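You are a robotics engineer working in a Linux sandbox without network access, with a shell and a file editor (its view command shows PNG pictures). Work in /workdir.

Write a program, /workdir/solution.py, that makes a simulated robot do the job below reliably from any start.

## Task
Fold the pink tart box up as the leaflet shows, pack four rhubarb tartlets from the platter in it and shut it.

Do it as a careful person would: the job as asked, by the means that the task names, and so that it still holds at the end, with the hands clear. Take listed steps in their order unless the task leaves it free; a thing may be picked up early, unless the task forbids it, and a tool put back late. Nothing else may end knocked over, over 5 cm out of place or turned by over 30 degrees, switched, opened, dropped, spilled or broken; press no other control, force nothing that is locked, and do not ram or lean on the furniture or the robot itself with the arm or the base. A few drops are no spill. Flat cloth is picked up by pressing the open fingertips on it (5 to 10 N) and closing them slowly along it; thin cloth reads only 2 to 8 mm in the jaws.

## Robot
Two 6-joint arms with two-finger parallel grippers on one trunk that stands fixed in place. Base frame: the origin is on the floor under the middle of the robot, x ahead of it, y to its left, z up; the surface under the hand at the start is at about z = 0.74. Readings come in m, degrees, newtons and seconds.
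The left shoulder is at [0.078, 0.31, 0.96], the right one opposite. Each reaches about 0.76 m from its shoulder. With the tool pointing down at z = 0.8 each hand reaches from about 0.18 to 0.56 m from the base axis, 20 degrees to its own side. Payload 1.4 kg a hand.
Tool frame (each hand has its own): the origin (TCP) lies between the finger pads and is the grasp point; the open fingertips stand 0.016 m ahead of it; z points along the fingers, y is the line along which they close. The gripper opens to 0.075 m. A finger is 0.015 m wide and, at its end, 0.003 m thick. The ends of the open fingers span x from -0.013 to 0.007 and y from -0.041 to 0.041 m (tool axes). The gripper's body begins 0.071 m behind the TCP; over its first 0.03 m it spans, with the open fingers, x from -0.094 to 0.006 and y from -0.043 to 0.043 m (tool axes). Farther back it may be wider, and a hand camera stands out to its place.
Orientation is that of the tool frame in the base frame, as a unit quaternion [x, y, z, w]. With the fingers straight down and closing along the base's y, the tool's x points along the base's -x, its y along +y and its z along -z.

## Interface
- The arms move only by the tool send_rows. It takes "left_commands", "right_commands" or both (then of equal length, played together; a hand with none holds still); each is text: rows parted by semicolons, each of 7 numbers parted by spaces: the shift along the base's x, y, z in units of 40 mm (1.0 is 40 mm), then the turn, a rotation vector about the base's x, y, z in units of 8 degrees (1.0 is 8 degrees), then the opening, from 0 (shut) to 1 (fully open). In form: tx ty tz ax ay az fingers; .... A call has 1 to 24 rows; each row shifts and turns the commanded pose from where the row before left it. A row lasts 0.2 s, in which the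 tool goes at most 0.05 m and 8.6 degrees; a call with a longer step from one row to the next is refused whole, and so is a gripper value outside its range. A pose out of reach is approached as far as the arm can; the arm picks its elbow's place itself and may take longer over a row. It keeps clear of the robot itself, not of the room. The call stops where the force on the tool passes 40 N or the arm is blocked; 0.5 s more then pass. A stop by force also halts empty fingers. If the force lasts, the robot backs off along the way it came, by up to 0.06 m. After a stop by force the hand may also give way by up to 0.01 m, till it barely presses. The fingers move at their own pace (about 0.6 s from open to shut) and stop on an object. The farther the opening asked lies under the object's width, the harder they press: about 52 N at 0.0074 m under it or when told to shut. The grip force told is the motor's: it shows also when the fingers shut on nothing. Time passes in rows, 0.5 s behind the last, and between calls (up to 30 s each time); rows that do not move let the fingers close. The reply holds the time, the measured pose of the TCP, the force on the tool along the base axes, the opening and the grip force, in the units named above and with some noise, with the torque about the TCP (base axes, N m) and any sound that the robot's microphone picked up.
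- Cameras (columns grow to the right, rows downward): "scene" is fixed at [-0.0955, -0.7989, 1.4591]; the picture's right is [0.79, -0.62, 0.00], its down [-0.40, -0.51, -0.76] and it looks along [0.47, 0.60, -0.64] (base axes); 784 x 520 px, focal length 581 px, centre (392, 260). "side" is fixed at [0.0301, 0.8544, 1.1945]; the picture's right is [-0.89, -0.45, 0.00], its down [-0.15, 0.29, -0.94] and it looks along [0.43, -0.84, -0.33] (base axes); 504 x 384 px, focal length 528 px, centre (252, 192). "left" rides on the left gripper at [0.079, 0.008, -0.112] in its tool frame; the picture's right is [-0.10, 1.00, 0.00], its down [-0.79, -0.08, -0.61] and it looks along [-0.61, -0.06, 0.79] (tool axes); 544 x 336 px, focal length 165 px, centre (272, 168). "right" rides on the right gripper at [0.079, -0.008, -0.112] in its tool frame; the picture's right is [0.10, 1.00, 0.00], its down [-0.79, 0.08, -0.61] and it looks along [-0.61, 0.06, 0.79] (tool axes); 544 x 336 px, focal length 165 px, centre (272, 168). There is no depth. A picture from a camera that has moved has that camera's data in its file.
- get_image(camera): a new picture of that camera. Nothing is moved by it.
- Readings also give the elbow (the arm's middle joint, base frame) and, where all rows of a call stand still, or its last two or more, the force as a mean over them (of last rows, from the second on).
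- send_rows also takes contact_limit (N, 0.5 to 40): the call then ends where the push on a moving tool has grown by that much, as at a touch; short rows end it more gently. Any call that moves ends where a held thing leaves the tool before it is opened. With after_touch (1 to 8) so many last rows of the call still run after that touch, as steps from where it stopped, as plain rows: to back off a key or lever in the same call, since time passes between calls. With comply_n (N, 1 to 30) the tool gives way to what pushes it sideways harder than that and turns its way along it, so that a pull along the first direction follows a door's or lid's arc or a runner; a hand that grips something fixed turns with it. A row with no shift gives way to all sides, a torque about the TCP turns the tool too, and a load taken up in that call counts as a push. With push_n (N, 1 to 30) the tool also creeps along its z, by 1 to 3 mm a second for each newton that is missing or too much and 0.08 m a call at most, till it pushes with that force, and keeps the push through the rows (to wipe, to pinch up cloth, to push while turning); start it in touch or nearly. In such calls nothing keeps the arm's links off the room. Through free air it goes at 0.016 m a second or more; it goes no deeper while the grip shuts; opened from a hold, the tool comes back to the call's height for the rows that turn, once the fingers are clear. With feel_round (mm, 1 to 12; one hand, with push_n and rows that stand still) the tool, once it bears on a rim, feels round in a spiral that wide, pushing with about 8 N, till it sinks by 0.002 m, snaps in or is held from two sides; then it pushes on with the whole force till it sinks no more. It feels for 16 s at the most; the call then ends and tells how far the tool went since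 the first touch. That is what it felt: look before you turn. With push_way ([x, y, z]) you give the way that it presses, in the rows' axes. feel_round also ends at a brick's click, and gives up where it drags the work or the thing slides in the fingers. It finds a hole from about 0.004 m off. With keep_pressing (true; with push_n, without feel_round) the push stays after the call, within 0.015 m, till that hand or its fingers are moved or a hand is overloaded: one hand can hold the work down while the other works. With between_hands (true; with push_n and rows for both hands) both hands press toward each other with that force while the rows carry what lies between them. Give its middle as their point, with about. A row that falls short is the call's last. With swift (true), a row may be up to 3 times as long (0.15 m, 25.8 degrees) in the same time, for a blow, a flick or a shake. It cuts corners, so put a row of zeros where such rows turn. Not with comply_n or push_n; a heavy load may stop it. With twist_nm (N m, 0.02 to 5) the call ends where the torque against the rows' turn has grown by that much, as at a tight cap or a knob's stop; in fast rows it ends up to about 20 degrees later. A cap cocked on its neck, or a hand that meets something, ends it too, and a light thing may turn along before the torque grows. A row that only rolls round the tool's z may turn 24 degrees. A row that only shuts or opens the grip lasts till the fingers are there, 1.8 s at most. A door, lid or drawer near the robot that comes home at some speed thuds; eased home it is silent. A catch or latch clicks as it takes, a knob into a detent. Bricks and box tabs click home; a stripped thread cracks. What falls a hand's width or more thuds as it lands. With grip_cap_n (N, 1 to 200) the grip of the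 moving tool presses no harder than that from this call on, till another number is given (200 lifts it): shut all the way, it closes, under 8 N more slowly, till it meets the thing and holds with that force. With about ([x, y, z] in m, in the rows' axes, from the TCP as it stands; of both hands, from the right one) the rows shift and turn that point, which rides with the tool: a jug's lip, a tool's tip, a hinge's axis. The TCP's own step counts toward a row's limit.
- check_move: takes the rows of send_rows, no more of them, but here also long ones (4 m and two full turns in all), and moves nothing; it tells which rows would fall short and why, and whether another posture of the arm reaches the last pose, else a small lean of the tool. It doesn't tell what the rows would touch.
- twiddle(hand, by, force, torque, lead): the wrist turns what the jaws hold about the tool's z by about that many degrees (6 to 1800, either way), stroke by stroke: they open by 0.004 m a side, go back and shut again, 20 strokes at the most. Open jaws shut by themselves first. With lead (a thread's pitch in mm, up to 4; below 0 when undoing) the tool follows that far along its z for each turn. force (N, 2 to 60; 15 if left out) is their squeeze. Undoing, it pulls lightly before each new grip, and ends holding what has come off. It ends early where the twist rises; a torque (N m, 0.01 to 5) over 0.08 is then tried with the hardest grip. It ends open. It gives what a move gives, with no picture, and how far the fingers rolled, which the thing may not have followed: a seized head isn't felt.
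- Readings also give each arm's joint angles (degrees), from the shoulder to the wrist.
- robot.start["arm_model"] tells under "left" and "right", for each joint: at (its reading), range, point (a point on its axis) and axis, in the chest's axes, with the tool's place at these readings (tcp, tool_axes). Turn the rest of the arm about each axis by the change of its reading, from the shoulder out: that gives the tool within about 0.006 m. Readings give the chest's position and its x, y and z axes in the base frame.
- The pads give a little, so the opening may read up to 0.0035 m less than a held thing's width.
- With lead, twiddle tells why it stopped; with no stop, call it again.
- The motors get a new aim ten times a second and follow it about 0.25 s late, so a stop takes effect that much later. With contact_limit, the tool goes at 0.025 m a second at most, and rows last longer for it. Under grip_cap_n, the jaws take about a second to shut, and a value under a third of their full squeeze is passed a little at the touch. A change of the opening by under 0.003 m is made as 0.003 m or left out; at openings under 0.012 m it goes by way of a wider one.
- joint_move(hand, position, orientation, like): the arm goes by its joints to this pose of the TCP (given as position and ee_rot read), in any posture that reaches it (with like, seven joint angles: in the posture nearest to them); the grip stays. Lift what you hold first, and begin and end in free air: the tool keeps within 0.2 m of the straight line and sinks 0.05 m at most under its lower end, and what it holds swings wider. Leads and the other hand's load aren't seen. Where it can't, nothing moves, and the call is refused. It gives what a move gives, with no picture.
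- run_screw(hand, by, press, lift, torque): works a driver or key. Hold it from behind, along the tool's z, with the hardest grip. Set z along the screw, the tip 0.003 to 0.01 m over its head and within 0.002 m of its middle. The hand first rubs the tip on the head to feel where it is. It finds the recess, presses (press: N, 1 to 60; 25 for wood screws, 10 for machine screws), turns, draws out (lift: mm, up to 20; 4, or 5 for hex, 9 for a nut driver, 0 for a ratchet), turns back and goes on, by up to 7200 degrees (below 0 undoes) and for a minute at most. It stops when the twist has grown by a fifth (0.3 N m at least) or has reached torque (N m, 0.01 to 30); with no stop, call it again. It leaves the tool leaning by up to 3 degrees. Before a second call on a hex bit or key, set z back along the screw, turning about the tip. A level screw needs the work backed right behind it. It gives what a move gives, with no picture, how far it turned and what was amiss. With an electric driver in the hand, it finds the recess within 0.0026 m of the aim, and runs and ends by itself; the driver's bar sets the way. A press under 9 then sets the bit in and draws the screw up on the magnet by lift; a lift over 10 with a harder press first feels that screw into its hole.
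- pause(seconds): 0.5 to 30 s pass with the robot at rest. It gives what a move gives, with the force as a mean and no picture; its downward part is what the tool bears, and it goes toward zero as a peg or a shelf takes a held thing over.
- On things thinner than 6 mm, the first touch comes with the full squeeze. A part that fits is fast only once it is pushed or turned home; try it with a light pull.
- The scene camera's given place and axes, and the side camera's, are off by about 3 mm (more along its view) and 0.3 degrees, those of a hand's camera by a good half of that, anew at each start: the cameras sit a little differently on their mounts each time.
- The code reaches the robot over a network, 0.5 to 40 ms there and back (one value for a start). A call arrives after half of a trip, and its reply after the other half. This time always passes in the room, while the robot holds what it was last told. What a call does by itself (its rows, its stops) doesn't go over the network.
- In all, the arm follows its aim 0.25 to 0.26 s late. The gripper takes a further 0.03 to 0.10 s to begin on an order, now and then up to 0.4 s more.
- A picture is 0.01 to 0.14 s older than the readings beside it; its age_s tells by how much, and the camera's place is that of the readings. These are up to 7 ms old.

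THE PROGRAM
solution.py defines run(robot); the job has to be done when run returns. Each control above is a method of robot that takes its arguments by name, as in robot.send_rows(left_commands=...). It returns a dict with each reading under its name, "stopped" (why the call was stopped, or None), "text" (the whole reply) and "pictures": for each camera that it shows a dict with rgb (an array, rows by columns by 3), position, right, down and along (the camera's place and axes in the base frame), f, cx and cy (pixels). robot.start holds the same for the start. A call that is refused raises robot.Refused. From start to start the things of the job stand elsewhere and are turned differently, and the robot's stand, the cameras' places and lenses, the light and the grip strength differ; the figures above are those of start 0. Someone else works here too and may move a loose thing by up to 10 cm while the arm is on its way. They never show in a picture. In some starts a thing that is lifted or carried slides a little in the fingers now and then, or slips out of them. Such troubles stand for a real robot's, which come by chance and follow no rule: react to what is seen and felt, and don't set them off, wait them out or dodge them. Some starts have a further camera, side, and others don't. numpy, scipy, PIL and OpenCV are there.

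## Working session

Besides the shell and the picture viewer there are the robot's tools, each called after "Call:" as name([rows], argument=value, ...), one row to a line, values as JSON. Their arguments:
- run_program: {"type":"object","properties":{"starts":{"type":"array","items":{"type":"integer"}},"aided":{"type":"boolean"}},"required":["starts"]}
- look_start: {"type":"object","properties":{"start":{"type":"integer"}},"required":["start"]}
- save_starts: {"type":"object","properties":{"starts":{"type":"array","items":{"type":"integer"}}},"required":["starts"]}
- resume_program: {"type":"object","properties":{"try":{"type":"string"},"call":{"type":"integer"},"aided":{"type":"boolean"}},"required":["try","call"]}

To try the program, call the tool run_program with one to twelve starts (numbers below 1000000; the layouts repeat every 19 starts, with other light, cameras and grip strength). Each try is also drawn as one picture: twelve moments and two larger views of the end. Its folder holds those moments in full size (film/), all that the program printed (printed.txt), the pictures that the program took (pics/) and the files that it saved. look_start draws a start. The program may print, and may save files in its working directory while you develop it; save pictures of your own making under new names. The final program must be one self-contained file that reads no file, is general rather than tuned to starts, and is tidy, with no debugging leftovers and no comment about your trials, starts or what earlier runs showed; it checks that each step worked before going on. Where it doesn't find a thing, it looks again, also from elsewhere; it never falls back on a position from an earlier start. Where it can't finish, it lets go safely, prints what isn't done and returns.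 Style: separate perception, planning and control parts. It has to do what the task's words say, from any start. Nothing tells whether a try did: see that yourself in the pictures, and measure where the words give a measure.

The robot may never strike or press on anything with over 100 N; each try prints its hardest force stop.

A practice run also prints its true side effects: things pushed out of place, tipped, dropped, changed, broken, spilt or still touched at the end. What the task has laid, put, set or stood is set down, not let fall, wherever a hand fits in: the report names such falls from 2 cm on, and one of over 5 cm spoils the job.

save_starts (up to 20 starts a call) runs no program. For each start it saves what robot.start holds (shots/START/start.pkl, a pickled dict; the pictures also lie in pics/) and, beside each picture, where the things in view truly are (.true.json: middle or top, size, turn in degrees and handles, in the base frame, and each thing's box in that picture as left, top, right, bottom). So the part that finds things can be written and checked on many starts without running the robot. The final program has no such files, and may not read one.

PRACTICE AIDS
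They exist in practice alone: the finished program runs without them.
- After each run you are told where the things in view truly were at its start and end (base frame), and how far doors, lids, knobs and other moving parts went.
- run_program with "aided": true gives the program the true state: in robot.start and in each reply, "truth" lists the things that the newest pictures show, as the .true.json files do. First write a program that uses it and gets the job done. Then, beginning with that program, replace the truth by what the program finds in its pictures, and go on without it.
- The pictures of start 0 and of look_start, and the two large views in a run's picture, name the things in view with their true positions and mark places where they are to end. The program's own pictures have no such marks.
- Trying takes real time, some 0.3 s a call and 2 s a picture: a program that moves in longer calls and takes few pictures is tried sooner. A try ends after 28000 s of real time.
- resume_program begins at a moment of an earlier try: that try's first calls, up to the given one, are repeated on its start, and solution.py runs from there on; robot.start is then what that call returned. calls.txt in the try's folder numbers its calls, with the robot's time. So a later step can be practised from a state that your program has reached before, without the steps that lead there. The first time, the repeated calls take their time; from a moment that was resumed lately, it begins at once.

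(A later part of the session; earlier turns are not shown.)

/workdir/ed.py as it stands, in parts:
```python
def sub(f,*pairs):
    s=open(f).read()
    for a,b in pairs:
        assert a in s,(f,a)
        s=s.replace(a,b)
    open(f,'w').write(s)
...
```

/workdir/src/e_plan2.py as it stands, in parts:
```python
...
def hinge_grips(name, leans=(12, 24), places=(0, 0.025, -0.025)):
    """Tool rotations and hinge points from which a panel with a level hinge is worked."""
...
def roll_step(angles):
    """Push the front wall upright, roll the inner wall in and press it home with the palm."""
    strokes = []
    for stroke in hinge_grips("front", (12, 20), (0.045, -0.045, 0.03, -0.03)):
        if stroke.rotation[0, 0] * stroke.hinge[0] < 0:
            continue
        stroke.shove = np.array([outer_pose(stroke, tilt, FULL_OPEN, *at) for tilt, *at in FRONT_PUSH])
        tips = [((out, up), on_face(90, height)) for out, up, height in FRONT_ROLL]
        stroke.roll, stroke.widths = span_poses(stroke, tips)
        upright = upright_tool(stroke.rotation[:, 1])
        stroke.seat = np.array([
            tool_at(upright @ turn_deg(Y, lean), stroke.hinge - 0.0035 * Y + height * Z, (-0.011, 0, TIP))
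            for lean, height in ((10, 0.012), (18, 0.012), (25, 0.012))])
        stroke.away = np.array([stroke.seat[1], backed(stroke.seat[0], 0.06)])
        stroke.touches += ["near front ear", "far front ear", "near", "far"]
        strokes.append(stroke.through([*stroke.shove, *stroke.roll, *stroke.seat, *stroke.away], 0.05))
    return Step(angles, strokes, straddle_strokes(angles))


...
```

Call:
resume_program(try="102_start206", call=325, aided=true)

```text
start 206: the program ran to its end; ended at 611 s after 5 calls; force stops 0; side effects: pie box inner is still touched; pie box roll is still touched; picture: runs/106_start206/film.png
truly, at the start (base frame, m): pink tart box middle [0.365, -0.046, 0.741], turned -169.0 degrees; rhubarb tartlet middle [0.386, 0.232, 0.76], turned -79.0 degrees; pink tart box inside top [0.365, -0.047, 0.743], turned -169.0 degrees; rhubarb tartlet middle [0.37, 0.319, 0.76], turned -42.0 degrees; rhubarb tartlet middle [0.294, 0.215, 0.76], turned -5.0 degrees; rhubarb tartlet middle [0.278, 0.302, 0.76], turned 32.0 degrees; pink tart box right front ear middle [0.233, 0.049, 0.741], turned to -0.0 degrees (shut 90.0, open 0.0); platter middle [0.332, 0.267, 0.744], turned 101.0 degrees; pink tart box front wall middle [0.343, 0.069, 0.741], turned to -0.0 degrees (shut 90.0, open 0.0); pink tart box wall top middle [0.338, 0.097, 0.741], turned to -0.0 degrees (shut 90.0, open 0.0); pink tart box inner wall middle [0.333, 0.124, 0.741], turned to 0.0 degrees (shut 90.0, open 0.0); pink tart box right side middle [0.255, -0.066, 0.741], turned to 0.0 degrees (shut 90.0, open 0.0); pink tart box left front ear middle [0.453, 0.09, 0.741], turned to -0.0 degrees (shut 90.0, open 0.0); pink tart box left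 side middle [0.474, -0.025, 0.741], turned to 0.0 degrees (shut 90.0, open 0.0); pink tart box right back ear middle [0.276, -0.18, 0.741], turned to 0.0 degrees (shut 90.0, open 0.0); pink tart box back wall middle [0.386, -0.161, 0.741], turned to -0.0 degrees (shut 90.0, open 0.0)
truly, at the end (base frame, m): pink tart box middle [0.372, -0.128, 0.742], turned -166.0 degrees; rhubarb tartlet middle [0.386, 0.232, 0.76], turned -79.0 degrees; pink tart box inside top [0.373, -0.13, 0.743], turned -166.0 degrees; rhubarb tartlet middle [0.37, 0.319, 0.76], turned -42.0 degrees; rhubarb tartlet middle [0.294, 0.215, 0.76], turned -5.0 degrees; rhubarb tartlet middle [0.278, 0.302, 0.76], turned 32.0 degrees; pink tart box front wall middle [0.35, -0.039, 0.767], turned to 89.6 degrees (shut 90.0, open 0.0); pink tart box inner wall middle [0.351, -0.046, 0.767], turned to 90.4 degrees (shut 90.0, open 0.0); pink tart box wall top middle [0.351, -0.043, 0.792], turned to 89.4 degrees (shut 90.0, open 0.0); pink tart box right side middle [0.288, -0.15, 0.767], turned to 89.2 degrees (shut 90.0, open 0.0); pink tart box left back ear middle [0.451, -0.199, 0.767], turned to 91.8 degrees (shut 90.0, open 0.0); pink tart box right back ear middle [0.337, -0.228, 0.767], turned to 91.0 degrees (shut 90.0, open 0.0); pink tart box back wall middle [0.401, -0.242, 0.742], turned to -0.0 degrees (shut 90.0, open 0.0); pink tart box left side middle [0.456, -0.107, 0.767], turned to 89.2 degrees (shut 90.0, open 0.0); pink tart box lid middle [0.428, -0.35, 0.742], turned to -0.0 degrees (shut 90.0, open 0.0); pink tart box left lid wing middle [0.527, -0.328, 0.742], turned to 0.4 degrees (shut 90.0, open 0.0)
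truly, parts that move: pink tart box right front ear turns from 90 (shut) to 0 (open) degrees: -0 at the start, -0 to -0 on the way, -0 at the end; pink tart box front wall turns from 90 (shut) to 0 (open) degrees: -0 at the start, -0 to 90.1 on the way, 89.6 at the end; pink tart box wall top turns from 90 (shut) to 0 (open) degrees: -0 at the start, -0 to 89.4 on the way, 89.4 at the end; pink tart box inner wall turns from 90 (shut) to 0 (open) degrees: 0 at the start, 0 to 98.7 on the way, 90.4 at the end; pink tart box right side turns from 90 (shut) to 0 (open) degrees: 0 at the start, 0 to 89.2 on the way, 89.2 at the end; pink tart box left front ear turns from 90 (shut) to 0 (open) degrees: -0 at the start, -0 to -0 on the way, -0 at the end; pink tart box left side turns from 90 (shut) to 0 (open) degrees: 0 at the start, 0 to 89.2 on the way, 89.2 at the end; pink tart box right back ear turns from 90 (shut) to 0 (open) degrees: 0 at the start, 0 to 91.1 on the way, 91 at the end
start -30,81,12 86,80,50 F 0,1,3 w11.8 g0 {'front': 90.1, 'top': 80.9, 'inner': 98.6} 0
moved -43,80,14 73,80,53 F 4,-2,0 w15.9 g0 {'front': 89.5, 'top': 80.3, 'inner': 98.7} 0
down -43,81,12 72,80,51 F 0,-1,7 w15.9 g0 {'front': 89.5, 'top': 80.3, 'inner': 98.7} 0
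press -42,81,11 73,80,51 F 0,-1,6 w11.8 g0 {'front': 90.0, 'top': 86.4, 'inner': 94.0} 0
press -42,81,11 73,80,50 F 0,-1,6 w11.8 g0 {'front': 89.6, 'top': 89.4, 'inner': 90.4} 0
```

```bash
cd /workdir; ls -d runs/10[5-9]*
```

```text
runs/105_start206
runs/106_start206
```

```bash
cd /workdir && cat > /tmp/p.py <<'EOF'
from ed import *
sub('src/e_plan2.py',('hinge_grips("front", (12, 20), (0.045, -0.045, 0.03, -0.03)):\n        if stroke.rotation[0, 0] * stroke.hinge[0] < 0:\n',
 'hinge_grips("front", (12, 20), (0.045, -0.045)):\n        if stroke.rotation[0, 0] * stroke.hinge[0] < 0:  # the palm would come down beyond the roll\'s end\n'))
EOF
PYTHONPATH=. python3 /tmp/p.py && ./mk.sh e40 && cat fall.sh && time ./fall.sh 0 1 2 3 4 5 6 7 2>&1 | cut -c1-200 | tail -30
```

```text
#!/bin/sh
export OMP_NUM_THREADS=1 OPENBLAS_NUM_THREADS=1
echo ${@:-$(seq 0 18)} | tr ' ' '\n' | timeout 570 xargs -P2 -I{} sh -c 'python3 fake.py {} 2>&1 | uniq -c | tail -4 | tr -s " \n" " " | tail -c 260; echo' | grep .
 12 packing tartlet 1: the jaws do not get down round the tartlet 1 UNFINISHED packing tartlet 1 1 S 0 cpu 33 sim 814 moves 3 
 12 packing tartlet 1: the jaws do not get down round the tartlet 1 UNFINISHED packing tartlet 1 1 S 1 cpu 57 sim 850 moves 6 
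 12 packing tartlet 1: the jaws do not get down round the tartlet 1 UNFINISHED packing tartlet 1 1 S 2 cpu 71 sim 820 moves 6 
 12 packing tartlet 1: the jaws do not get down round the tartlet 1 UNFINISHED packing tartlet 1 1 S 3 cpu 63 sim 886 moves 6 
 12 packing tartlet 1: the jaws do not get down round the tartlet 1 UNFINISHED packing tartlet 1 1 S 4 cpu 69 sim 906 moves 4 
 12 packing tartlet 1: the jaws do not get down round the tartlet 1 UNFINISHED packing tartlet 1 1 S 5 cpu 61 sim 836 moves 6 
 12 packing tartlet 1: the jaws do not get down round the tartlet 1 UNFINISHED packing tartlet 1 1 S 6 cpu 59 sim 924 moves 6 
 12 packing tartlet 1: the jaws do not get down round the tartlet 1 UNFINISHED packing tartlet 1 1 S 7 cpu 84 sim 885 moves 7 
real	4m27.378s
user	7m38.836s
sys	0m32.208s
```

```bash
cd /workdir && cat fake.py; grep -h -E " pack [lr] |close_gen" runs/102_start{60,41}/trace.txt | cut -c1-70 | head -60
```

```text
# dry run of solution.py on an ideal robot, to catch plain errors
import sys,pickle,numpy as np,os,time,json,glob,shutil
os.environ['OMP_NUM_THREADS']='1'
S=sys.argv[1] if len(sys.argv)>1 else 16
shutil.rmtree(f'/tmp/fk/{S}',ignore_errors=True); os.makedirs(f'/tmp/fk/{S}'); os.chdir(f'/tmp/fk/{S}')
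G={}; exec(compile(open('/workdir/solution.py').read(),'/workdir/solution.py','exec'),G)
st=pickle.load(open(f'/workdir/shots/{S}/start.pkl','rb'))
T={tuple(t['centre'][:2]) for f in glob.glob(f'/workdir/shots/{S}/pics/*.true.json') for t in json.load(open(f))['things'] if t['name']=='rhubarb tartlet'}
T=np.array([[*t,.748] for t in T])
def send(self,hand,aims,opening=None,**o):
    hand.aim=aims[-1]; hand.motors=aims[-1]-np.where(hand.lead>0,*hand.friction)*hand.lead; hand.direction=hand.lead.copy(); hand.squeeze=50
    hand.cap=o.get('grip_cap_n',getattr(hand,'cap',200))
    if opening is not None: hand.opening=float(np.ravel(opening)[-1]); hand.width=max(hand.opening,.048 if hand.cap==3 else .003)
    self.robot.n+=1; self.robot.t+=.2*len(aims)+.5
    return True
_a=G['Hand'].aims; G['Hand'].aims=lambda s,p,*f:_a(s,p)
G['Rig'].send=send; G['Rig'].wait=lambda s,t:setattr(s.robot,'t',s.robot.t+t)
E=G['Eyes']; E.look=lambda s,*a,**k:s.tracker.expect_creases({n:None for n in G['NAMES']},1); E.tartlets_near=lambda s,n,t:np.array([t]); G['Folds'].seat=lambda s,h,k:(s.let_off(s.rig.other(h)),2)[1]
def survey(job):
    rig,eyes,tr=job.rig,job.eyes,job.tracker
    ps=[rig.picture(n,st['pictures'][n]) for n in ('left','right','scene')]
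    eyes.find_blank(ps); [eyes.calibrate(p) for p in ps[:2]]
    for h in rig.hands.values(): h.goal=h.q
    job.table.platter=T[:,:2]; job.table.survey(eyes.views(list(map(rig.masked,ps))),tr['place'])
    for h in rig.hands.values():
        job.folds.park(h); n=len(job.folds.lookouts(tr['place'],[h.side]))
        if n<4: G['print']('lookouts',h.side,n)
def stock(job):
    n=len(job.folds.lookouts(job.tracker['place'])),len(job.folds.lookouts(T.mean(0)))
    if min(n)<4: G['print']('lookouts',n)
    job.loose=sorted(T,key=lambda t:-t[0])[len(job.packed):]
G['Job'].survey=survey; G['Job'].take_stock=stock; G['ck']=lambda *a:0
class Rb:
    start=st
    class Refused(Exception): pass
    def get_image(s,camera): return {'pictures':st['pictures']}
    def pause(s,seconds): return st
t=time.time(); G['run'](Rb()); L=open('trace.txt').read()
print('S',S,'cpu',round(time.time()-t),'sim',round(G['DEV']['job'].rig.robot.t),'moves',L.count('move_box')//2)
432 pack l 343,318,49 d0,1,1 w74.6 F0,0,0 g0 b0,-2,0 
434 pack l 343,319,19 d0,0,0 w74.6 F0,0,1 g0 b0,-2,0 
434 pack l 343,319,19 d0,0,0 w74.6 F0,0,1 g0 b0,-2,0 
436 close_gen l 343,319,19 d0,0,0 w57.4 F2,0,0 g0 b0,-2,0 
437 close_gen l 343,319,19 d0,0,0 w54.6 F2,0,1 g0 b0,-2,0 
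438 close_gen l 343,319,19 d0,0,0 w49.5 F1,0,2 g1 b0,-2,0 FAIL
439 close_gen l 343,319,19 d0,0,0 w47.7 F1,0,0 g2 b0,-2,0 
440 pack l 336,321,69 d-2,2,-11 w47.7 F2,0,-1 g2 b0,-2,0 
441 pack l 39,-42,74 d-1,0,-6 w47.7 F-1,4,0 g2 b0,-2,0 
443 pack l 39,-42,13 d-1,0,1 w48.0 F-2,4,4 g3 b1,0,0 
444 pack l 39,-43,76 d-1,-1,-5 w64.9 F-3,6,-1 g0 b1,0,0 
449 pack l 297,393,45 d-2,0,-3 w74.8 F-4,-1,0 g0 b1,0,0 
451 pack l 298,393,13 d-3,-1,-6 w74.8 F2,1,6 g0 b1,0,0 
453 pack l 306,394,22 d0,0,0 w74.8 F5,0,0 g0 b1,0,0 
455 close_gen l 314,394,33 d3,0,4 w57.9 F-2,1,1 g0 b1,0,0 
456 close_gen l 314,394,33 d3,0,4 w53.9 F-2,-1,0 g1 b1,0,0 
457 close_gen l 314,394,33 d3,0,4 w50.8 F-1,0,-1 g0 b1,0,0 
458 close_gen l 313,394,32 d3,0,3 w48.0 F-2,0,0 g0 b1,0,0 
459 close_gen l 314,394,33 d3,0,4 w44.4 F-5,-1,0 g0 b1,0,0 
460 pack l 291,392,79 d1,0,-1 w44.4 F5,0,-1 g0 b1,0,0 
482 pack l 306,376,56 d4,-1,7 w75.0 F-1,0,1 g0 b-1,-2,0 
484 pack l 308,378,28 d7,-1,10 w75.0 F0,0,0 g0 b-1,-2,0 
507 pack l 305,377,53 d3,1,4 w75.0 F-1,0,1 g0 b-1,-2,0 
509 pack l 310,377,29 d8,-1,10 w75.0 F0,0,1 g0 b-1,-2,0 
532 pack l 305,377,54 d3,0,6 w75.0 F-1,-1,0 g0 b-1,-2,0 
534 pack l 309,377,28 d7,-1,9 w75.0 F0,0,0 g0 b-1,-2,0 
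557 pack l 309,377,57 d7,-1,9 w75.0 F0,0,0 g0 b-1,-1,0 
559 pack l 308,380,27 d6,0,8 w75.0 F1,0,1 g0 b-1,-1,0 
560 pack l 304,380,20 d0,0,0 w75.0 F-1,-1,1 g0 b-1,-1,0 
562 close_gen l 304,381,21 d0,0,0 w58.1 F0,0,0 g0 b-1,-1,0 
563 close_gen l 304,381,21 d0,0,0 w54.1 F0,0,1 g0 b-1,-1,0 
564 close_gen l 304,381,21 d0,0,0 w50.4 F1,0,0 g1 b-1,-1,0 
565 close_gen l 304,381,21 d0,0,0 w47.7 F1,-1,0 g2 b-1,-1,0 FAIL
566 pack l 292,375,67 d-5,-1,-13 w47.7 F-1,0,-1 g3 b-1,-1,0 
567 pack l -38,-40,78 d-1,3,-2 w47.7 F-3,4,0 g2 b-1,-1,0 
569 pack l -37,-45,18 d0,-2,6 w47.7 F-1,1,3 g2 b2,-2,0 
570 pack l -39,-42,69 d-2,2,-11 w64.7 F0,1,-2 g0 b2,-2,0 
575 pack l 266,266,52 d2,-1,4 w74.8 F-1,0,2 g0 b2,-2,0 
577 pack l 269,267,24 d4,-2,6 w74.8 F0,-1,1 g0 b2,-2,0 
579 pack l 263,270,15 d0,0,0 w74.8 F-4,0,0 g0 b2,-2,0 
581 close_gen l 264,270,16 d0,0,0 w57.6 F0,0,0 g0 b2,-2,0 
582 close_gen l 263,269,16 d0,0,0 w54.8 F2,0,1 g0 b2,-2,0 
583 close_gen l 263,269,16 d0,0,0 w49.9 F1,1,1 g1 b2,-2,0 
584 close_gen l 263,270,16 d0,0,0 w47.3 F1,0,0 g2 b2,-2,0 
585 pack l 257,270,68 d-5,2,-13 w47.3 F-1,0,-2 g3 b2,-2,0 
586 pack l 33,30,72 d-4,4,-8 w47.3 F-2,4,0 g3 b2,-2,0 
588 pack l 35,26,13 d-2,0,2 w47.3 F1,1,1 g2 b1,-1,0 
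589 pack l 33,29,69 d-4,3,-11 w65.3 F-1,1,-2 g0 b1,-1,0 
593 pack l 218,339,49 d2,-2,3 w75.0 F1,1,2 g0 b1,-1,0 
595 pack l 218,339,20 d2,-2,3 w75.0 F0,0,0 g0 b1,-1,0 
596 pack l 216,341,16 d0,0,0 w75.0 F1,0,1 g0 b1,-1,0 
598 close_gen l 216,340,17 d0,0,0 w58.1 F1,0,0 g0 b1,-1,0 
599 close_gen l 216,340,17 d0,0,0 w54.1 F0,0,1 g1 b1,-1,0 
600 close_gen l 216,340,17 d0,0,0 w50.4 F1,0,2 g1 b1,-1,0 FAIL
601 close_gen l 216,340,17 d0,0,0 w47.7 F-1,-1,0 g2 b1,-1,0 FAIL
602 pack l 210,346,67 d-5,2,-11 w47.7 F0,0,-2 g3 b1,-1,0 
603 pack l -33,31,76 d0,0,-2 w47.7 F-3,4,-2 g2 b1,-1,0 
605 pack l -34,32,13 d-1,1,3 w47.7 F1,-1,2 g2 b1,0,0 
606 pack l -33,29,78 d0,-3,0 w64.7 F-3,5,0 g0 b1,0,0 
441 pack l 388,240,52 d0,0,4 w74.9 F1,1,2 g0 b-3,-1,0 
```

```bash
cd /workdir && sed -i "s/^G\['Rig'\].send=send;/G['Rig'].send=send; G['Rig'].relax=lambda s,h:0;/" fake.py && timeout 200 python3 fake.py 16 2>&1 | tail -3; cp -r src src_107
```

```text
DONE shut
S 16 cpu 51 sim 766 moves 4
```

Call:
run_program(starts=[47,212,206,60,215,220,221,222,223,224,226,227], aided=true)

```text
start 47: the program ran to its end; ended at 1003 s after 535 calls; force stops 0; side effects: none; picture: runs/107_start47/film.png
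truly, at the start (base frame, m): pink tart box middle [0.39, -0.201, 0.741], turned 143.0 degrees; rhubarb tartlet middle [0.347, 0.259, 0.76], turned 65.0 degrees; pink tart box inside top [0.389, -0.202, 0.743], turned 143.0 degrees; rhubarb tartlet middle [0.31, 0.179, 0.76], turned 102.0 degrees; rhubarb tartlet middle [0.396, 0.139, 0.76], turned 176.0 degrees; rhubarb tartlet middle [0.432, 0.219, 0.76], turned 139.0 degrees; platter middle [0.371, 0.199, 0.744], turned -115.0 degrees; pink tart box right side middle [0.3, -0.134, 0.741], turned to 0.0 degrees (shut 90.0, open 0.0); pink tart box right front ear middle [0.37, -0.04, 0.741], turned to -0.0 degrees (shut 90.0, open 0.0); pink tart box right back ear middle [0.231, -0.228, 0.741], turned to 0.0 degrees (shut 90.0, open 0.0); pink tart box front wall middle [0.459, -0.107, 0.741], turned to -0.0 degrees (shut 90.0, open 0.0); pink tart box wall top middle [0.476, -0.084, 0.741], turned to -0.0 degrees (shut 90.0, open 0.0); pink tart box inner wall middle [0.493, -0.062, 0.741], turned to 0.0 degrees (shut 90.0, open 0.0); pink tart box back wall middle [0.32, -0.295, 0.741], turned to -0.0 degrees (shut 90.0, open 0.0); pink tart box right lid wing middle [0.17, -0.326, 0.741], turned to 0.0 degrees (shut 90.0, open 0.0); pink tart box left side middle [0.479, -0.267, 0.741], turned to 0.0 degrees (shut 90.0, open 0.0)
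truly, at the end (base frame, m): pink tart box middle [0.371, -0.145, 0.741], turned -168.0 degrees; pink tart box inside top [0.372, -0.146, 0.743], turned -168.0 degrees; pink tart box right back ear middle [0.333, -0.244, 0.767], turned to 89.5 degrees (shut 90.0, open 0.0); pink tart box back wall middle [0.391, -0.235, 0.767], turned to 87.6 degrees (shut 90.0, open 0.0); pink tart box right lid wing middle [0.293, -0.166, 0.77], turned to 91.4 degrees (shut 90.0, open 0.0); platter middle [0.371, 0.199, 0.744], turned -115.0 degrees; pink tart box right side middle [0.287, -0.163, 0.767], turned to 89.5 degrees (shut 90.0, open 0.0); pink tart box lid middle [0.373, -0.152, 0.789], turned to 93.9 degrees (shut 90.0, open 0.0); gift crate middle [0.495, 0.57, 0.76], turned -90.0 degrees; pink tart box left side middle [0.456, -0.126, 0.767], turned to 89.5 degrees (shut 90.0, open 0.0); pink tart box wall top middle [0.352, -0.058, 0.792], turned to 89.1 degrees (shut 90.0, open 0.0); pink tart box lid flap middle [0.354, -0.066, 0.766], turned to 85.8 degrees (shut 90.0, open 0.0); pink tart box inner wall middle [0.353, -0.062, 0.767], turned to 90.1 degrees (shut 90.0, open 0.0); pink tart box front wall middle [0.352, -0.055, 0.767], turned to 89.4 degrees (shut 90.0, open 0.0)
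truly, parts that move: pink tart box right side turns from 90 (shut) to 0 (open) degrees: 0 at the start, 0 to 131.2 on the way, 89.5 at the end; pink tart box right front ear turns from 90 (shut) to 0 (open) degrees: -0 at the start, -0.9 to 158.1 on the way, 89.6 at the end; pink tart box right back ear turns from 90 (shut) to 0 (open) degrees: 0 at the start, -1.7 to 158.5 on the way, 89.5 at the end; pink tart box front wall turns from 90 (shut) to 0 (open) degrees: -0 at the start, -1.2 to 90.6 on the way, 89.4 at the end; pink tart box wall top turns from 90 (shut) to 0 (open) degrees: -0 at the start, -0.3 to 89.6 on the way, 89.1 at the end; pink tart box inner wall turns from 90 (shut) to 0 (open) degrees: 0 at the start, 0 to 134.8 on the way, 90.1 at the end; pink tart box back wall turns from 90 (shut) to 0 (open) degrees: -0 at the start, -1.8 to 90.5 on the way, 87.6 at the end; pink tart box right lid wing turns from 90 (shut) to 0 (open) degrees: 0 at the start, 0 to 159.2 on the way, 91.4 at the end
DONE shut

start 212: the program ran to its end; ended at 1069 s after 570 calls; force stops 0; side effects: none; picture: runs/107_start212/film.png
truly, at the start (base frame, m): pink tart box middle [0.438, -0.09, 0.741], turned 162.0 degrees; rhubarb tartlet middle [0.54, 0.21, 0.76], turned 65.0 degrees; pink tart box inside top [0.438, -0.092, 0.743], turned 162.0 degrees; rhubarb tartlet middle [0.668, 0.212, 0.76], turned -46.0 degrees; rhubarb tartlet middle [0.6, 0.147, 0.76], turned 28.0 degrees; rhubarb tartlet middle [0.608, 0.275, 0.76], turned -9.0 degrees; pink tart box right side middle [0.332, -0.056, 0.741], turned to -0.0 degrees (shut 90.0, open 0.0); pink tart box right back ear middle [0.297, -0.167, 0.741], turned to 0.0 degrees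 (shut 90.0, open 0.0); pink tart box back wall middle [0.403, -0.201, 0.741], turned to -0.0 degrees (shut 90.0, open 0.0); pink tart box right front ear middle [0.368, 0.056, 0.741], turned to -0.0 degrees (shut 90.0, open 0.0); pink tart box right lid wing middle [0.271, -0.28, 0.741], turned to 0.0 degrees (shut 90.0, open 0.0); pink tart box front wall middle [0.474, 0.021, 0.741], turned to -0.0 degrees (shut 90.0, open 0.0); pink tart box lid middle [0.369, -0.308, 0.741], turned to -0.0 degrees (shut 90.0, open 0.0); pink tart box wall top middle [0.483, 0.048, 0.741], turned to -0.0 degrees (shut 90.0, open 0.0); pink tart box left side middle [0.545, -0.124, 0.741], turned to -0.0 degrees (shut 90.0, open 0.0); pink tart box left back ear middle [0.509, -0.235, 0.741], turned to 0.0 degrees (shut 90.0, open 0.0)
truly, at the end (base frame, m): pink tart box middle [0.399, -0.053, 0.741], turned 179.0 degrees; pink tart box inside top [0.399, -0.054, 0.743], turned 179.0 degrees; pink tart box right back ear middle [0.34, -0.14, 0.766], turned to 89.5 degrees (shut 90.0, open 0.0); pink tart box back wall middle [0.398, -0.145, 0.767], turned to 87.6 degrees (shut 90.0, open 0.0); pink tart box right lid wing middle [0.317, -0.056, 0.769], turned to 89.9 degrees (shut 90.0, open 0.0); pink tart box lid middle [0.399, -0.06, 0.788], turned to 94.5 degrees (shut 90.0, open 0.0); pink tart box right side middle [0.313, -0.051, 0.767], turned to 90.6 degrees (shut 90.0, open 0.0); pink tart box wall top middle [0.4, 0.036, 0.792], turned to 87.2 degrees (shut 90.0, open 0.0); pink tart box front wall middle [0.4, 0.039, 0.767], turned to 89.4 degrees (shut 90.0, open 0.0); platter middle [0.604, 0.211, 0.744], turned 134.0 degrees; pink tart box inner wall middle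 [0.4, 0.032, 0.767], turned to 92.0 degrees (shut 90.0, open 0.0); pink tart box lid flap middle [0.4, 0.028, 0.764], turned to 85.2 degrees (shut 90.0, open 0.0)
truly, parts that move: pink tart box right side turns from 90 (shut) to 0 (open) degrees: -0 at the start, -0 to 134.3 on the way, 90.6 at the end; pink tart box right back ear turns from 90 (shut) to 0 (open) degrees: 0 at the start, -0.1 to 158.4 on the way, 89.5 at the end; pink tart box back wall turns from 90 (shut) to 0 (open) degrees: -0 at the start, -1.8 to 90.5 on the way, 87.6 at the end; pink tart box right front ear turns from 90 (shut) to 0 (open) degrees: -0 at the start, -0.4 to 154.7 on the way, 89.6 at the end; pink tart box right lid wing turns from 90 (shut) to 0 (open) degrees: 0 at the start, 0 to 156.6 on the way, 89.9 at the end; pink tart box front wall turns from 90 (shut) to 0 (open) degrees: -0 at the start, -2.3 to 90.7 on the way, 89.4 at the end; pink tart box lid turns from 90 (shut) to 0 (open) degrees: -0 at the start, -1 to 94.5 on the way, 94.5 at the end; pink tart box wall top turns from 90 (shut) to 0 (open) degrees: -0 at the start, -0 to 88.3 on the way, 87.2 at the end
packing tartlet 2: the tartlet is not where it was
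DONE shut

start 206: the program ran to its end; ended at 1074 s after 575 calls; force stops 0; side effects: none; picture: runs/107_start206/film.png
truly, at the start (base frame, m): pink tart box middle [0.365, -0.046, 0.741], turned -169.0 degrees; rhubarb tartlet middle [0.386, 0.232, 0.76], turned -79.0 degrees; pink tart box inside top [0.365, -0.047, 0.743], turned -169.0 degrees; rhubarb tartlet middle [0.37, 0.319, 0.76], turned -42.0 degrees; rhubarb tartlet middle [0.294, 0.215, 0.76], turned -5.0 degrees; rhubarb tartlet middle [0.278, 0.302, 0.76], turned 32.0 degrees; pink tart box right front ear middle [0.233, 0.049, 0.741], turned to -0.0 degrees (shut 90.0, open 0.0); platter middle [0.332, 0.267, 0.744], turned 101.0 degrees; pink tart box front wall middle [0.343, 0.069, 0.741], turned to -0.0 degrees (shut 90.0, open 0.0); pink tart box wall top middle [0.338, 0.097, 0.741], turned to -0.0 degrees (shut 90.0, open 0.0); pink tart box inner wall middle [0.333, 0.124, 0.741], turned to 0.0 degrees (shut 90.0, open 0.0); pink tart box right side middle [0.255, -0.066, 0.741], turned to 0.0 degrees (shut 90.0, open 0.0); pink tart box left front ear middle [0.453, 0.09, 0.741], turned to -0.0 degrees (shut 90.0, open 0.0); pink tart box left side middle [0.474, -0.025, 0.741], turned to 0.0 degrees (shut 90.0, open 0.0); pink tart box right back ear middle [0.276, -0.18, 0.741], turned to 0.0 degrees (shut 90.0, open 0.0); pink tart box back wall middle [0.386, -0.161, 0.741], turned to -0.0 degrees (shut 90.0, open 0.0)
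truly, at the end (base frame, m): pink tart box middle [0.398, -0.151, 0.741], turned -167.0 degrees; pink tart box inside top [0.398, -0.153, 0.743], turned -167.0 degrees; platter middle [0.332, 0.267, 0.744], turned 101.0 degrees; pink tart box back wall middle [0.418, -0.242, 0.767], turned to 87.6 degrees (shut 90.0, open 0.0); pink tart box right lid wing middle [0.319, -0.173, 0.77], turned to 91.9 degrees (shut 90.0, open 0.0); pink tart box right side middle [0.314, -0.17, 0.767], turned to 90.8 degrees (shut 90.0, open 0.0); pink tart box lid middle [0.399, -0.158, 0.79], turned to 93.7 degrees (shut 90.0, open 0.0); pink tart box wall top middle [0.378, -0.065, 0.792], turned to 87.7 degrees (shut 90.0, open 0.0); pink tart box left side middle [0.482, -0.133, 0.767], turned to 89.4 degrees (shut 90.0, open 0.0); pink tart box lid flap middle [0.38, -0.073, 0.767], turned to 86.1 degrees (shut 90.0, open 0.0); pink tart box inner wall middle [0.379, -0.069, 0.767], turned to 91.5 degrees (shut 90.0, open 0.0); pink tart box front wall middle [0.378, -0.062, 0.767], turned to 89.4 degrees (shut 90.0, open 0.0); gift crate middle [0.545, 0.67, 0.76], turned -90.0 degrees
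truly, parts that move: pink tart box right front ear turns from 90 (shut) to 0 (open) degrees: -0 at the start, -0.5 to 155.4 on the way, 89.6 at the end; pink tart box front wall turns from 90 (shut) to 0 (open) degrees: -0 at the start, -2 to 90.6 on the way, 89.4 at the end; pink tart box wall top turns from 90 (shut) to 0 (open) degrees: -0 at the start, -1.3 to 88.6 on the way, 87.7 at the end; pink tart box inner wall turns from 90 (shut) to 0 (open) degrees: 0 at the start, -0.2 to 139.3 on the way, 91.5 at the end; pink tart box right side turns from 90 (shut) to 0 (open) degrees: 0 at the start, 0 to 133.2 on the way, 90.8 at the end; pink tart box left front ear turns from 90 (shut) to 0 (open) degrees: -0 at the start, -0 to 158.1 on the way, 89.6 at the end; pink tart box left side turns from 90 (shut) to 0 (open) degrees: 0 at the start, 0 to 132.2 on the way, 89.4 at the end; pink tart box right back ear turns from 90 (shut) to 0 (open) degrees: 0 at the start, 0 to 158.4 on the way, 89.5 at the end
packing tartlet 4: the tartlet is not in the jaws
DONE shut

start 60: the program ran to its end; ended at 1012 s after 551 calls; force stops 0; side effects: none; picture: runs/107_start60/film.png
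truly, at the start (base frame, m): pink tart box middle [0.438, -0.09, 0.741], turned 162.0 degrees; rhubarb tartlet middle [0.54, 0.21, 0.76], turned 65.0 degrees; pink tart box inside top [0.438, -0.092, 0.743], turned 162.0 degrees; rhubarb tartlet middle [0.668, 0.212, 0.76], turned -46.0 degrees; rhubarb tartlet middle [0.6, 0.147, 0.76], turned 28.0 degrees; rhubarb tartlet middle [0.608, 0.275, 0.76], turned -9.0 degrees; pink tart box right side middle [0.332, -0.056, 0.741], turned to -0.0 degrees (shut 90.0, open 0.0); pink tart box right back ear middle [0.297, -0.167, 0.741], turned to 0.0 degrees (shut 90.0, open 0.0); pink tart box back wall middle [0.403, -0.201, 0.741], turned to -0.0 degrees (shut 90.0, open 0.0); pink tart box right front ear middle [0.368, 0.056, 0.741], turned to -0.0 degrees (shut 90.0, open 0.0); pink tart box front wall middle [0.474, 0.021, 0.741], turned to -0.0 degrees (shut 90.0, open 0.0); pink tart box inner wall middle [0.491, 0.075, 0.741], turned to -0.0 degrees (shut 90.0, open 0.0); pink tart box right lid wing middle [0.271, -0.28, 0.741], turned to 0.0 degrees (shut 90.0, open 0.0); pink tart box wall top middle [0.483, 0.048, 0.741], turned to -0.0 degrees (shut 90.0, open 0.0); pink tart box left side middle [0.545, -0.124, 0.741], turned to -0.0 degrees (shut 90.0, open 0.0); pink tart box lid middle [0.369, -0.308, 0.741], turned to -0.0 degrees (shut 90.0, open 0.0)
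truly, at the end (base frame, m): pink tart box middle [0.387, -0.101, 0.741], turned -175.0 degrees; pink tart box inside top [0.387, -0.102, 0.743], turned -175.0 degrees; pink tart box right back ear middle [0.337, -0.194, 0.767], turned to 89.5 degrees (shut 90.0, open 0.0); pink tart box back wall middle [0.395, -0.193, 0.767], turned to 87.6 degrees (shut 90.0, open 0.0); pink tart box right lid wing middle [0.307, -0.112, 0.769], turned to 91.9 degrees (shut 90.0, open 0.0); pink tart box right side middle [0.301, -0.108, 0.767], turned to 89.9 degrees (shut 90.0, open 0.0); pink tart box lid middle [0.388, -0.108, 0.788], turned to 94.6 degrees (shut 90.0, open 0.0); pink tart box left side middle [0.474, -0.093, 0.767], turned to 89.6 degrees (shut 90.0, open 0.0); platter middle [0.604, 0.211, 0.744], turned 134.0 degrees; pink tart box wall top middle [0.379, -0.013, 0.792], turned to 87.7 degrees (shut 90.0, open 0.0)
truly, parts that move: pink tart box right side turns from 90 (shut) to 0 (open) degrees: -0 at the start, -0 to 134.5 on the way, 89.9 at the end; pink tart box right back ear turns from 90 (shut) to 0 (open) degrees: 0 at the start, -0.3 to 158.4 on the way, 89.5 at the end; pink tart box back wall turns from 90 (shut) to 0 (open) degrees: -0 at the start, -1.8 to 90.5 on the way, 87.6 at the end; pink tart box right front ear turns from 90 (shut) to 0 (open) degrees: -0 at the start, -0.3 to 158.8 on the way, 89.6 at the end; pink tart box front wall turns from 90 (shut) to 0 (open) degrees: -0 at the start, -1 to 90.7 on the way, 89.4 at the end; pink tart box inner wall turns from 90 (shut) to 0 (open) degrees: -0 at the start, -0 to 136.8 on the way, 91.4 at the end; pink tart box right lid wing turns from 90 (shut) to 0 (open) degrees: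 0 at the start, 0 to 159.9 on the way, 91.9 at the end; pink tart box wall top turns from 90 (shut) to 0 (open) degrees: -0 at the start, -1.2 to 88.4 on the way, 87.7 at the end
DONE shut

start 215: the program ran to its end; ended at 1249 s after 702 calls; force stops 2, the hardest at 40 N; side effects: none; picture: runs/107_start215/film.png
truly, at the start (base frame, m): pink tart box middle [0.452, -0.155, 0.741], turned -160.0 degrees; rhubarb tartlet middle [0.546, 0.123, 0.76], turned 154.0 degrees; pink tart box inside top [0.452, -0.156, 0.743], turned -160.0 degrees; rhubarb tartlet middle [0.545, 0.252, 0.76], turned 43.0 degrees; rhubarb tartlet middle [0.481, 0.191, 0.76], turned 80.0 degrees; rhubarb tartlet middle [0.61, 0.183, 0.76], turned 117.0 degrees; pink tart box right front ear middle [0.306, -0.084, 0.741], turned to -0.0 degrees (shut 90.0, open 0.0); pink tart box right side middle [0.347, -0.194, 0.741], turned to 0.0 degrees (shut 90.0, open 0.0); pink tart box front wall middle [0.411, -0.045, 0.741], turned to -0.0 degrees (shut 90.0, open 0.0); pink tart box wall top middle [0.401, -0.019, 0.741], turned to -0.0 degrees (shut 90.0, open 0.0); pink tart box inner wall middle [0.391, 0.007, 0.741], turned to 0.0 degrees (shut 90.0, open 0.0); pink tart box right back ear middle [0.388, -0.303, 0.741], turned to 0.0 degrees (shut 90.0, open 0.0); platter middle [0.546, 0.187, 0.744], turned -137.0 degrees; pink tart box left front ear middle [0.515, -0.006, 0.741], turned to -0.0 degrees (shut 90.0, open 0.0); pink tart box back wall middle [0.493, -0.264, 0.741], turned to -0.0 degrees (shut 90.0, open 0.0); pink tart box left side middle [0.556, -0.116, 0.741], turned to 0.0 degrees (shut 90.0, open 0.0)
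truly, at the end (base frame, m): pink tart box middle [0.369, -0.146, 0.741], turned -167.0 degrees; pink tart box inside top [0.37, -0.147, 0.743], turned -167.0 degrees; pink tart box right back ear middle [0.332, -0.245, 0.767], turned to 89.6 degrees (shut 90.0, open 0.0); pink tart box back wall middle [0.39, -0.236, 0.767], turned to 87.6 degrees (shut 90.0, open 0.0); pink tart box right lid wing middle [0.29, -0.169, 0.769], turned to 89.8 degrees (shut 90.0, open 0.0); pink tart box right side middle [0.285, -0.165, 0.767], turned to 89.6 degrees (shut 90.0, open 0.0); pink tart box lid middle [0.371, -0.153, 0.788], turned to 94.6 degrees (shut 90.0, open 0.0); pink tart box left side middle [0.454, -0.126, 0.767], turned to 89.6 degrees (shut 90.0, open 0.0); pink tart box wall top middle [0.349, -0.06, 0.792], turned to 87.7 degrees (shut 90.0, open 0.0); pink tart box lid flap middle [0.351, -0.068, 0.764], turned to 85.2 degrees (shut 90.0, open 0.0); pink tart box inner wall middle [0.35, -0.063, 0.767], turned to 91.5 degrees (shut 90.0, open 0.0); platter middle [0.546, 0.187, 0.744], turned -136.0 degrees; pink tart box front wall middle [0.348, -0.056, 0.767], turned to 89.4 degrees (shut 90.0, open 0.0); gift crate middle [0.595, 0.57, 0.76], turned -90.0 degrees
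truly, parts that move: pink tart box right front ear turns from 90 (shut) to 0 (open) degrees: -0 at the start, -0.8 to 158.5 on the way, 89.6 at the end; pink tart box right side turns from 90 (shut) to 0 (open) degrees: 0 at the start, 0 to 133.3 on the way, 89.6 at the end; pink tart box front wall turns from 90 (shut) to 0 (open) degrees: -0 at the start, -1.7 to 90.7 on the way, 89.4 at the end; pink tart box wall top turns from 90 (shut) to 0 (open) degrees: -0 at the start, -0.7 to 88.5 on the way, 87.7 at the end; pink tart box inner wall turns from 90 (shut) to 0 (open) degrees: 0 at the start, 0 to 137.5 on the way, 91.5 at the end; pink tart box right back ear turns from 90 (shut) to 0 (open) degrees: 0 at the start, -1.5 to 158.2 on the way, 89.6 at the end; pink tart box left front ear turns from 90 (shut) to 0 (open) degrees: -0 at the start, -0 to 158.1 on the way, 89.6 at the end; pink tart box back wall turns from 90 (shut) to 0 (open) degrees: -0 at the start, -1.8 to 90.5 on the way, 87.6 at the end
folding the near panel: the jaws are empty
folding the near panel: the squeeze was stopped
folding the near panel: the jaws are empty
folding the near panel: the jaws are empty
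folding the near panel: the jaws are empty
folding the inner panel: the jaws are empty
folding the far wing panel: the jaws are empty
folding the flap panel: the jaws are empty
DONE shut

start 220: the program ran to its end; ended at 1184 s after 618 calls; force stops 0; side effects: none; picture: runs/107_start220/film.png
truly, at the start (base frame, m): pink tart box middle [0.384, -0.123, 0.741], turned 165.0 degrees; rhubarb tartlet middle [0.254, 0.225, 0.76], turned 79.0 degrees; pink tart box inside top [0.384, -0.125, 0.743], turned 165.0 degrees; rhubarb tartlet middle [0.383, 0.215, 0.76], turned 116.0 degrees; rhubarb tartlet middle [0.32, 0.284, 0.76], turned 42.0 degrees; rhubarb tartlet middle [0.317, 0.156, 0.76], turned 153.0 degrees; platter middle [0.318, 0.22, 0.744], turned -138.0 degrees; pink tart box right side middle [0.276, -0.095, 0.741], turned to 0.0 degrees (shut 90.0, open 0.0); pink tart box right front ear middle [0.307, 0.019, 0.741], turned to -0.0 degrees (shut 90.0, open 0.0); pink tart box right back ear middle [0.247, -0.207, 0.741], turned to 0.0 degrees (shut 90.0, open 0.0); pink tart box front wall middle [0.414, -0.011, 0.741], turned to -0.0 degrees (shut 90.0, open 0.0); pink tart box wall top middle [0.421, 0.017, 0.741], turned to -0.0 degrees (shut 90.0, open 0.0); pink tart box inner wall middle [0.429, 0.044, 0.741], turned to 0.0 degrees (shut 90.0, open 0.0); pink tart box back wall middle [0.354, -0.236, 0.741], turned to -0.0 degrees (shut 90.0, open 0.0); pink tart box left side middle [0.492, -0.152, 0.741], turned to 0.0 degrees (shut 90.0, open 0.0); pink tart box left front ear middle [0.522, -0.038, 0.741], turned to -0.0 degrees (shut 90.0, open 0.0)
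truly, at the end (base frame, m): pink tart box middle [0.394, -0.092, 0.741], turned -163.0 degrees; pink tart box inside top [0.395, -0.093, 0.743], turned -163.0 degrees; platter middle [0.318, 0.22, 0.744], turned -138.0 degrees; pink tart box right back ear middle [0.364, -0.193, 0.766], turned to 89.5 degrees (shut 90.0, open 0.0); pink tart box back wall middle [0.421, -0.18, 0.767], turned to 87.6 degrees (shut 90.0, open 0.0); pink tart box right lid wing middle [0.318, -0.12, 0.769], turned to 92.0 degrees (shut 90.0, open 0.0); pink tart box right side middle [0.312, -0.117, 0.767], turned to 90.3 degrees (shut 90.0, open 0.0); pink tart box lid middle [0.396, -0.099, 0.788], turned to 94.5 degrees (shut 90.0, open 0.0); gift crate middle [0.495, 0.62, 0.76], turned -90.0 degrees; pink tart box left side middle [0.477, -0.067, 0.767], turned to 89.6 degrees (shut 90.0, open 0.0); pink tart box wall top middle [0.368, -0.007, 0.792], turned to 88.9 degrees (shut 90.0, open 0.0); pink tart box lid flap middle [0.371, -0.015, 0.764], turned to 85.2 degrees (shut 90.0, open 0.0); pink tart box inner wall middle [0.37, -0.011, 0.767], turned to 90.3 degrees (shut 90.0, open 0.0)
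truly, parts that move: pink tart box right side turns from 90 (shut) to 0 (open) degrees: 0 at the start, 0 to 131.8 on the way, 90.3 at the end; pink tart box right front ear turns from 90 (shut) to 0 (open) degrees: -0 at the start, -1.2 to 159.4 on the way, 89.6 at the end; pink tart box right back ear turns from 90 (shut) to 0 (open) degrees: 0 at the start, -0.2 to 158.4 on the way, 89.5 at the end; pink tart box front wall turns from 90 (shut) to 0 (open) degrees: -0 at the start, -1.9 to 90.7 on the way, 89.4 at the end; pink tart box wall top turns from 90 (shut) to 0 (open) degrees: -0 at the start, -1 to 89.2 on the way, 88.9 at the end; pink tart box inner wall turns from 90 (shut) to 0 (open) degrees: 0 at the start, -0.3 to 137.3 on the way, 90.3 at the end; pink tart box back wall turns from 90 (shut) to 0 (open) degrees: -0 at the start, -1.5 to 90.5 on the way, 87.6 at the end; pink tart box left side turns from 90 (shut) to 0 (open) degrees: 0 at the start, 0 to 132 on the way, 89.6 at the end
folding the far wing panel: the jaws are empty
packing tartlet 1: the tartlet is not where it was
DONE shut

start 221: the program ran to its end; ended at 1099 s after 580 calls; force stops 0; side effects: none; picture: runs/107_start221/film.png
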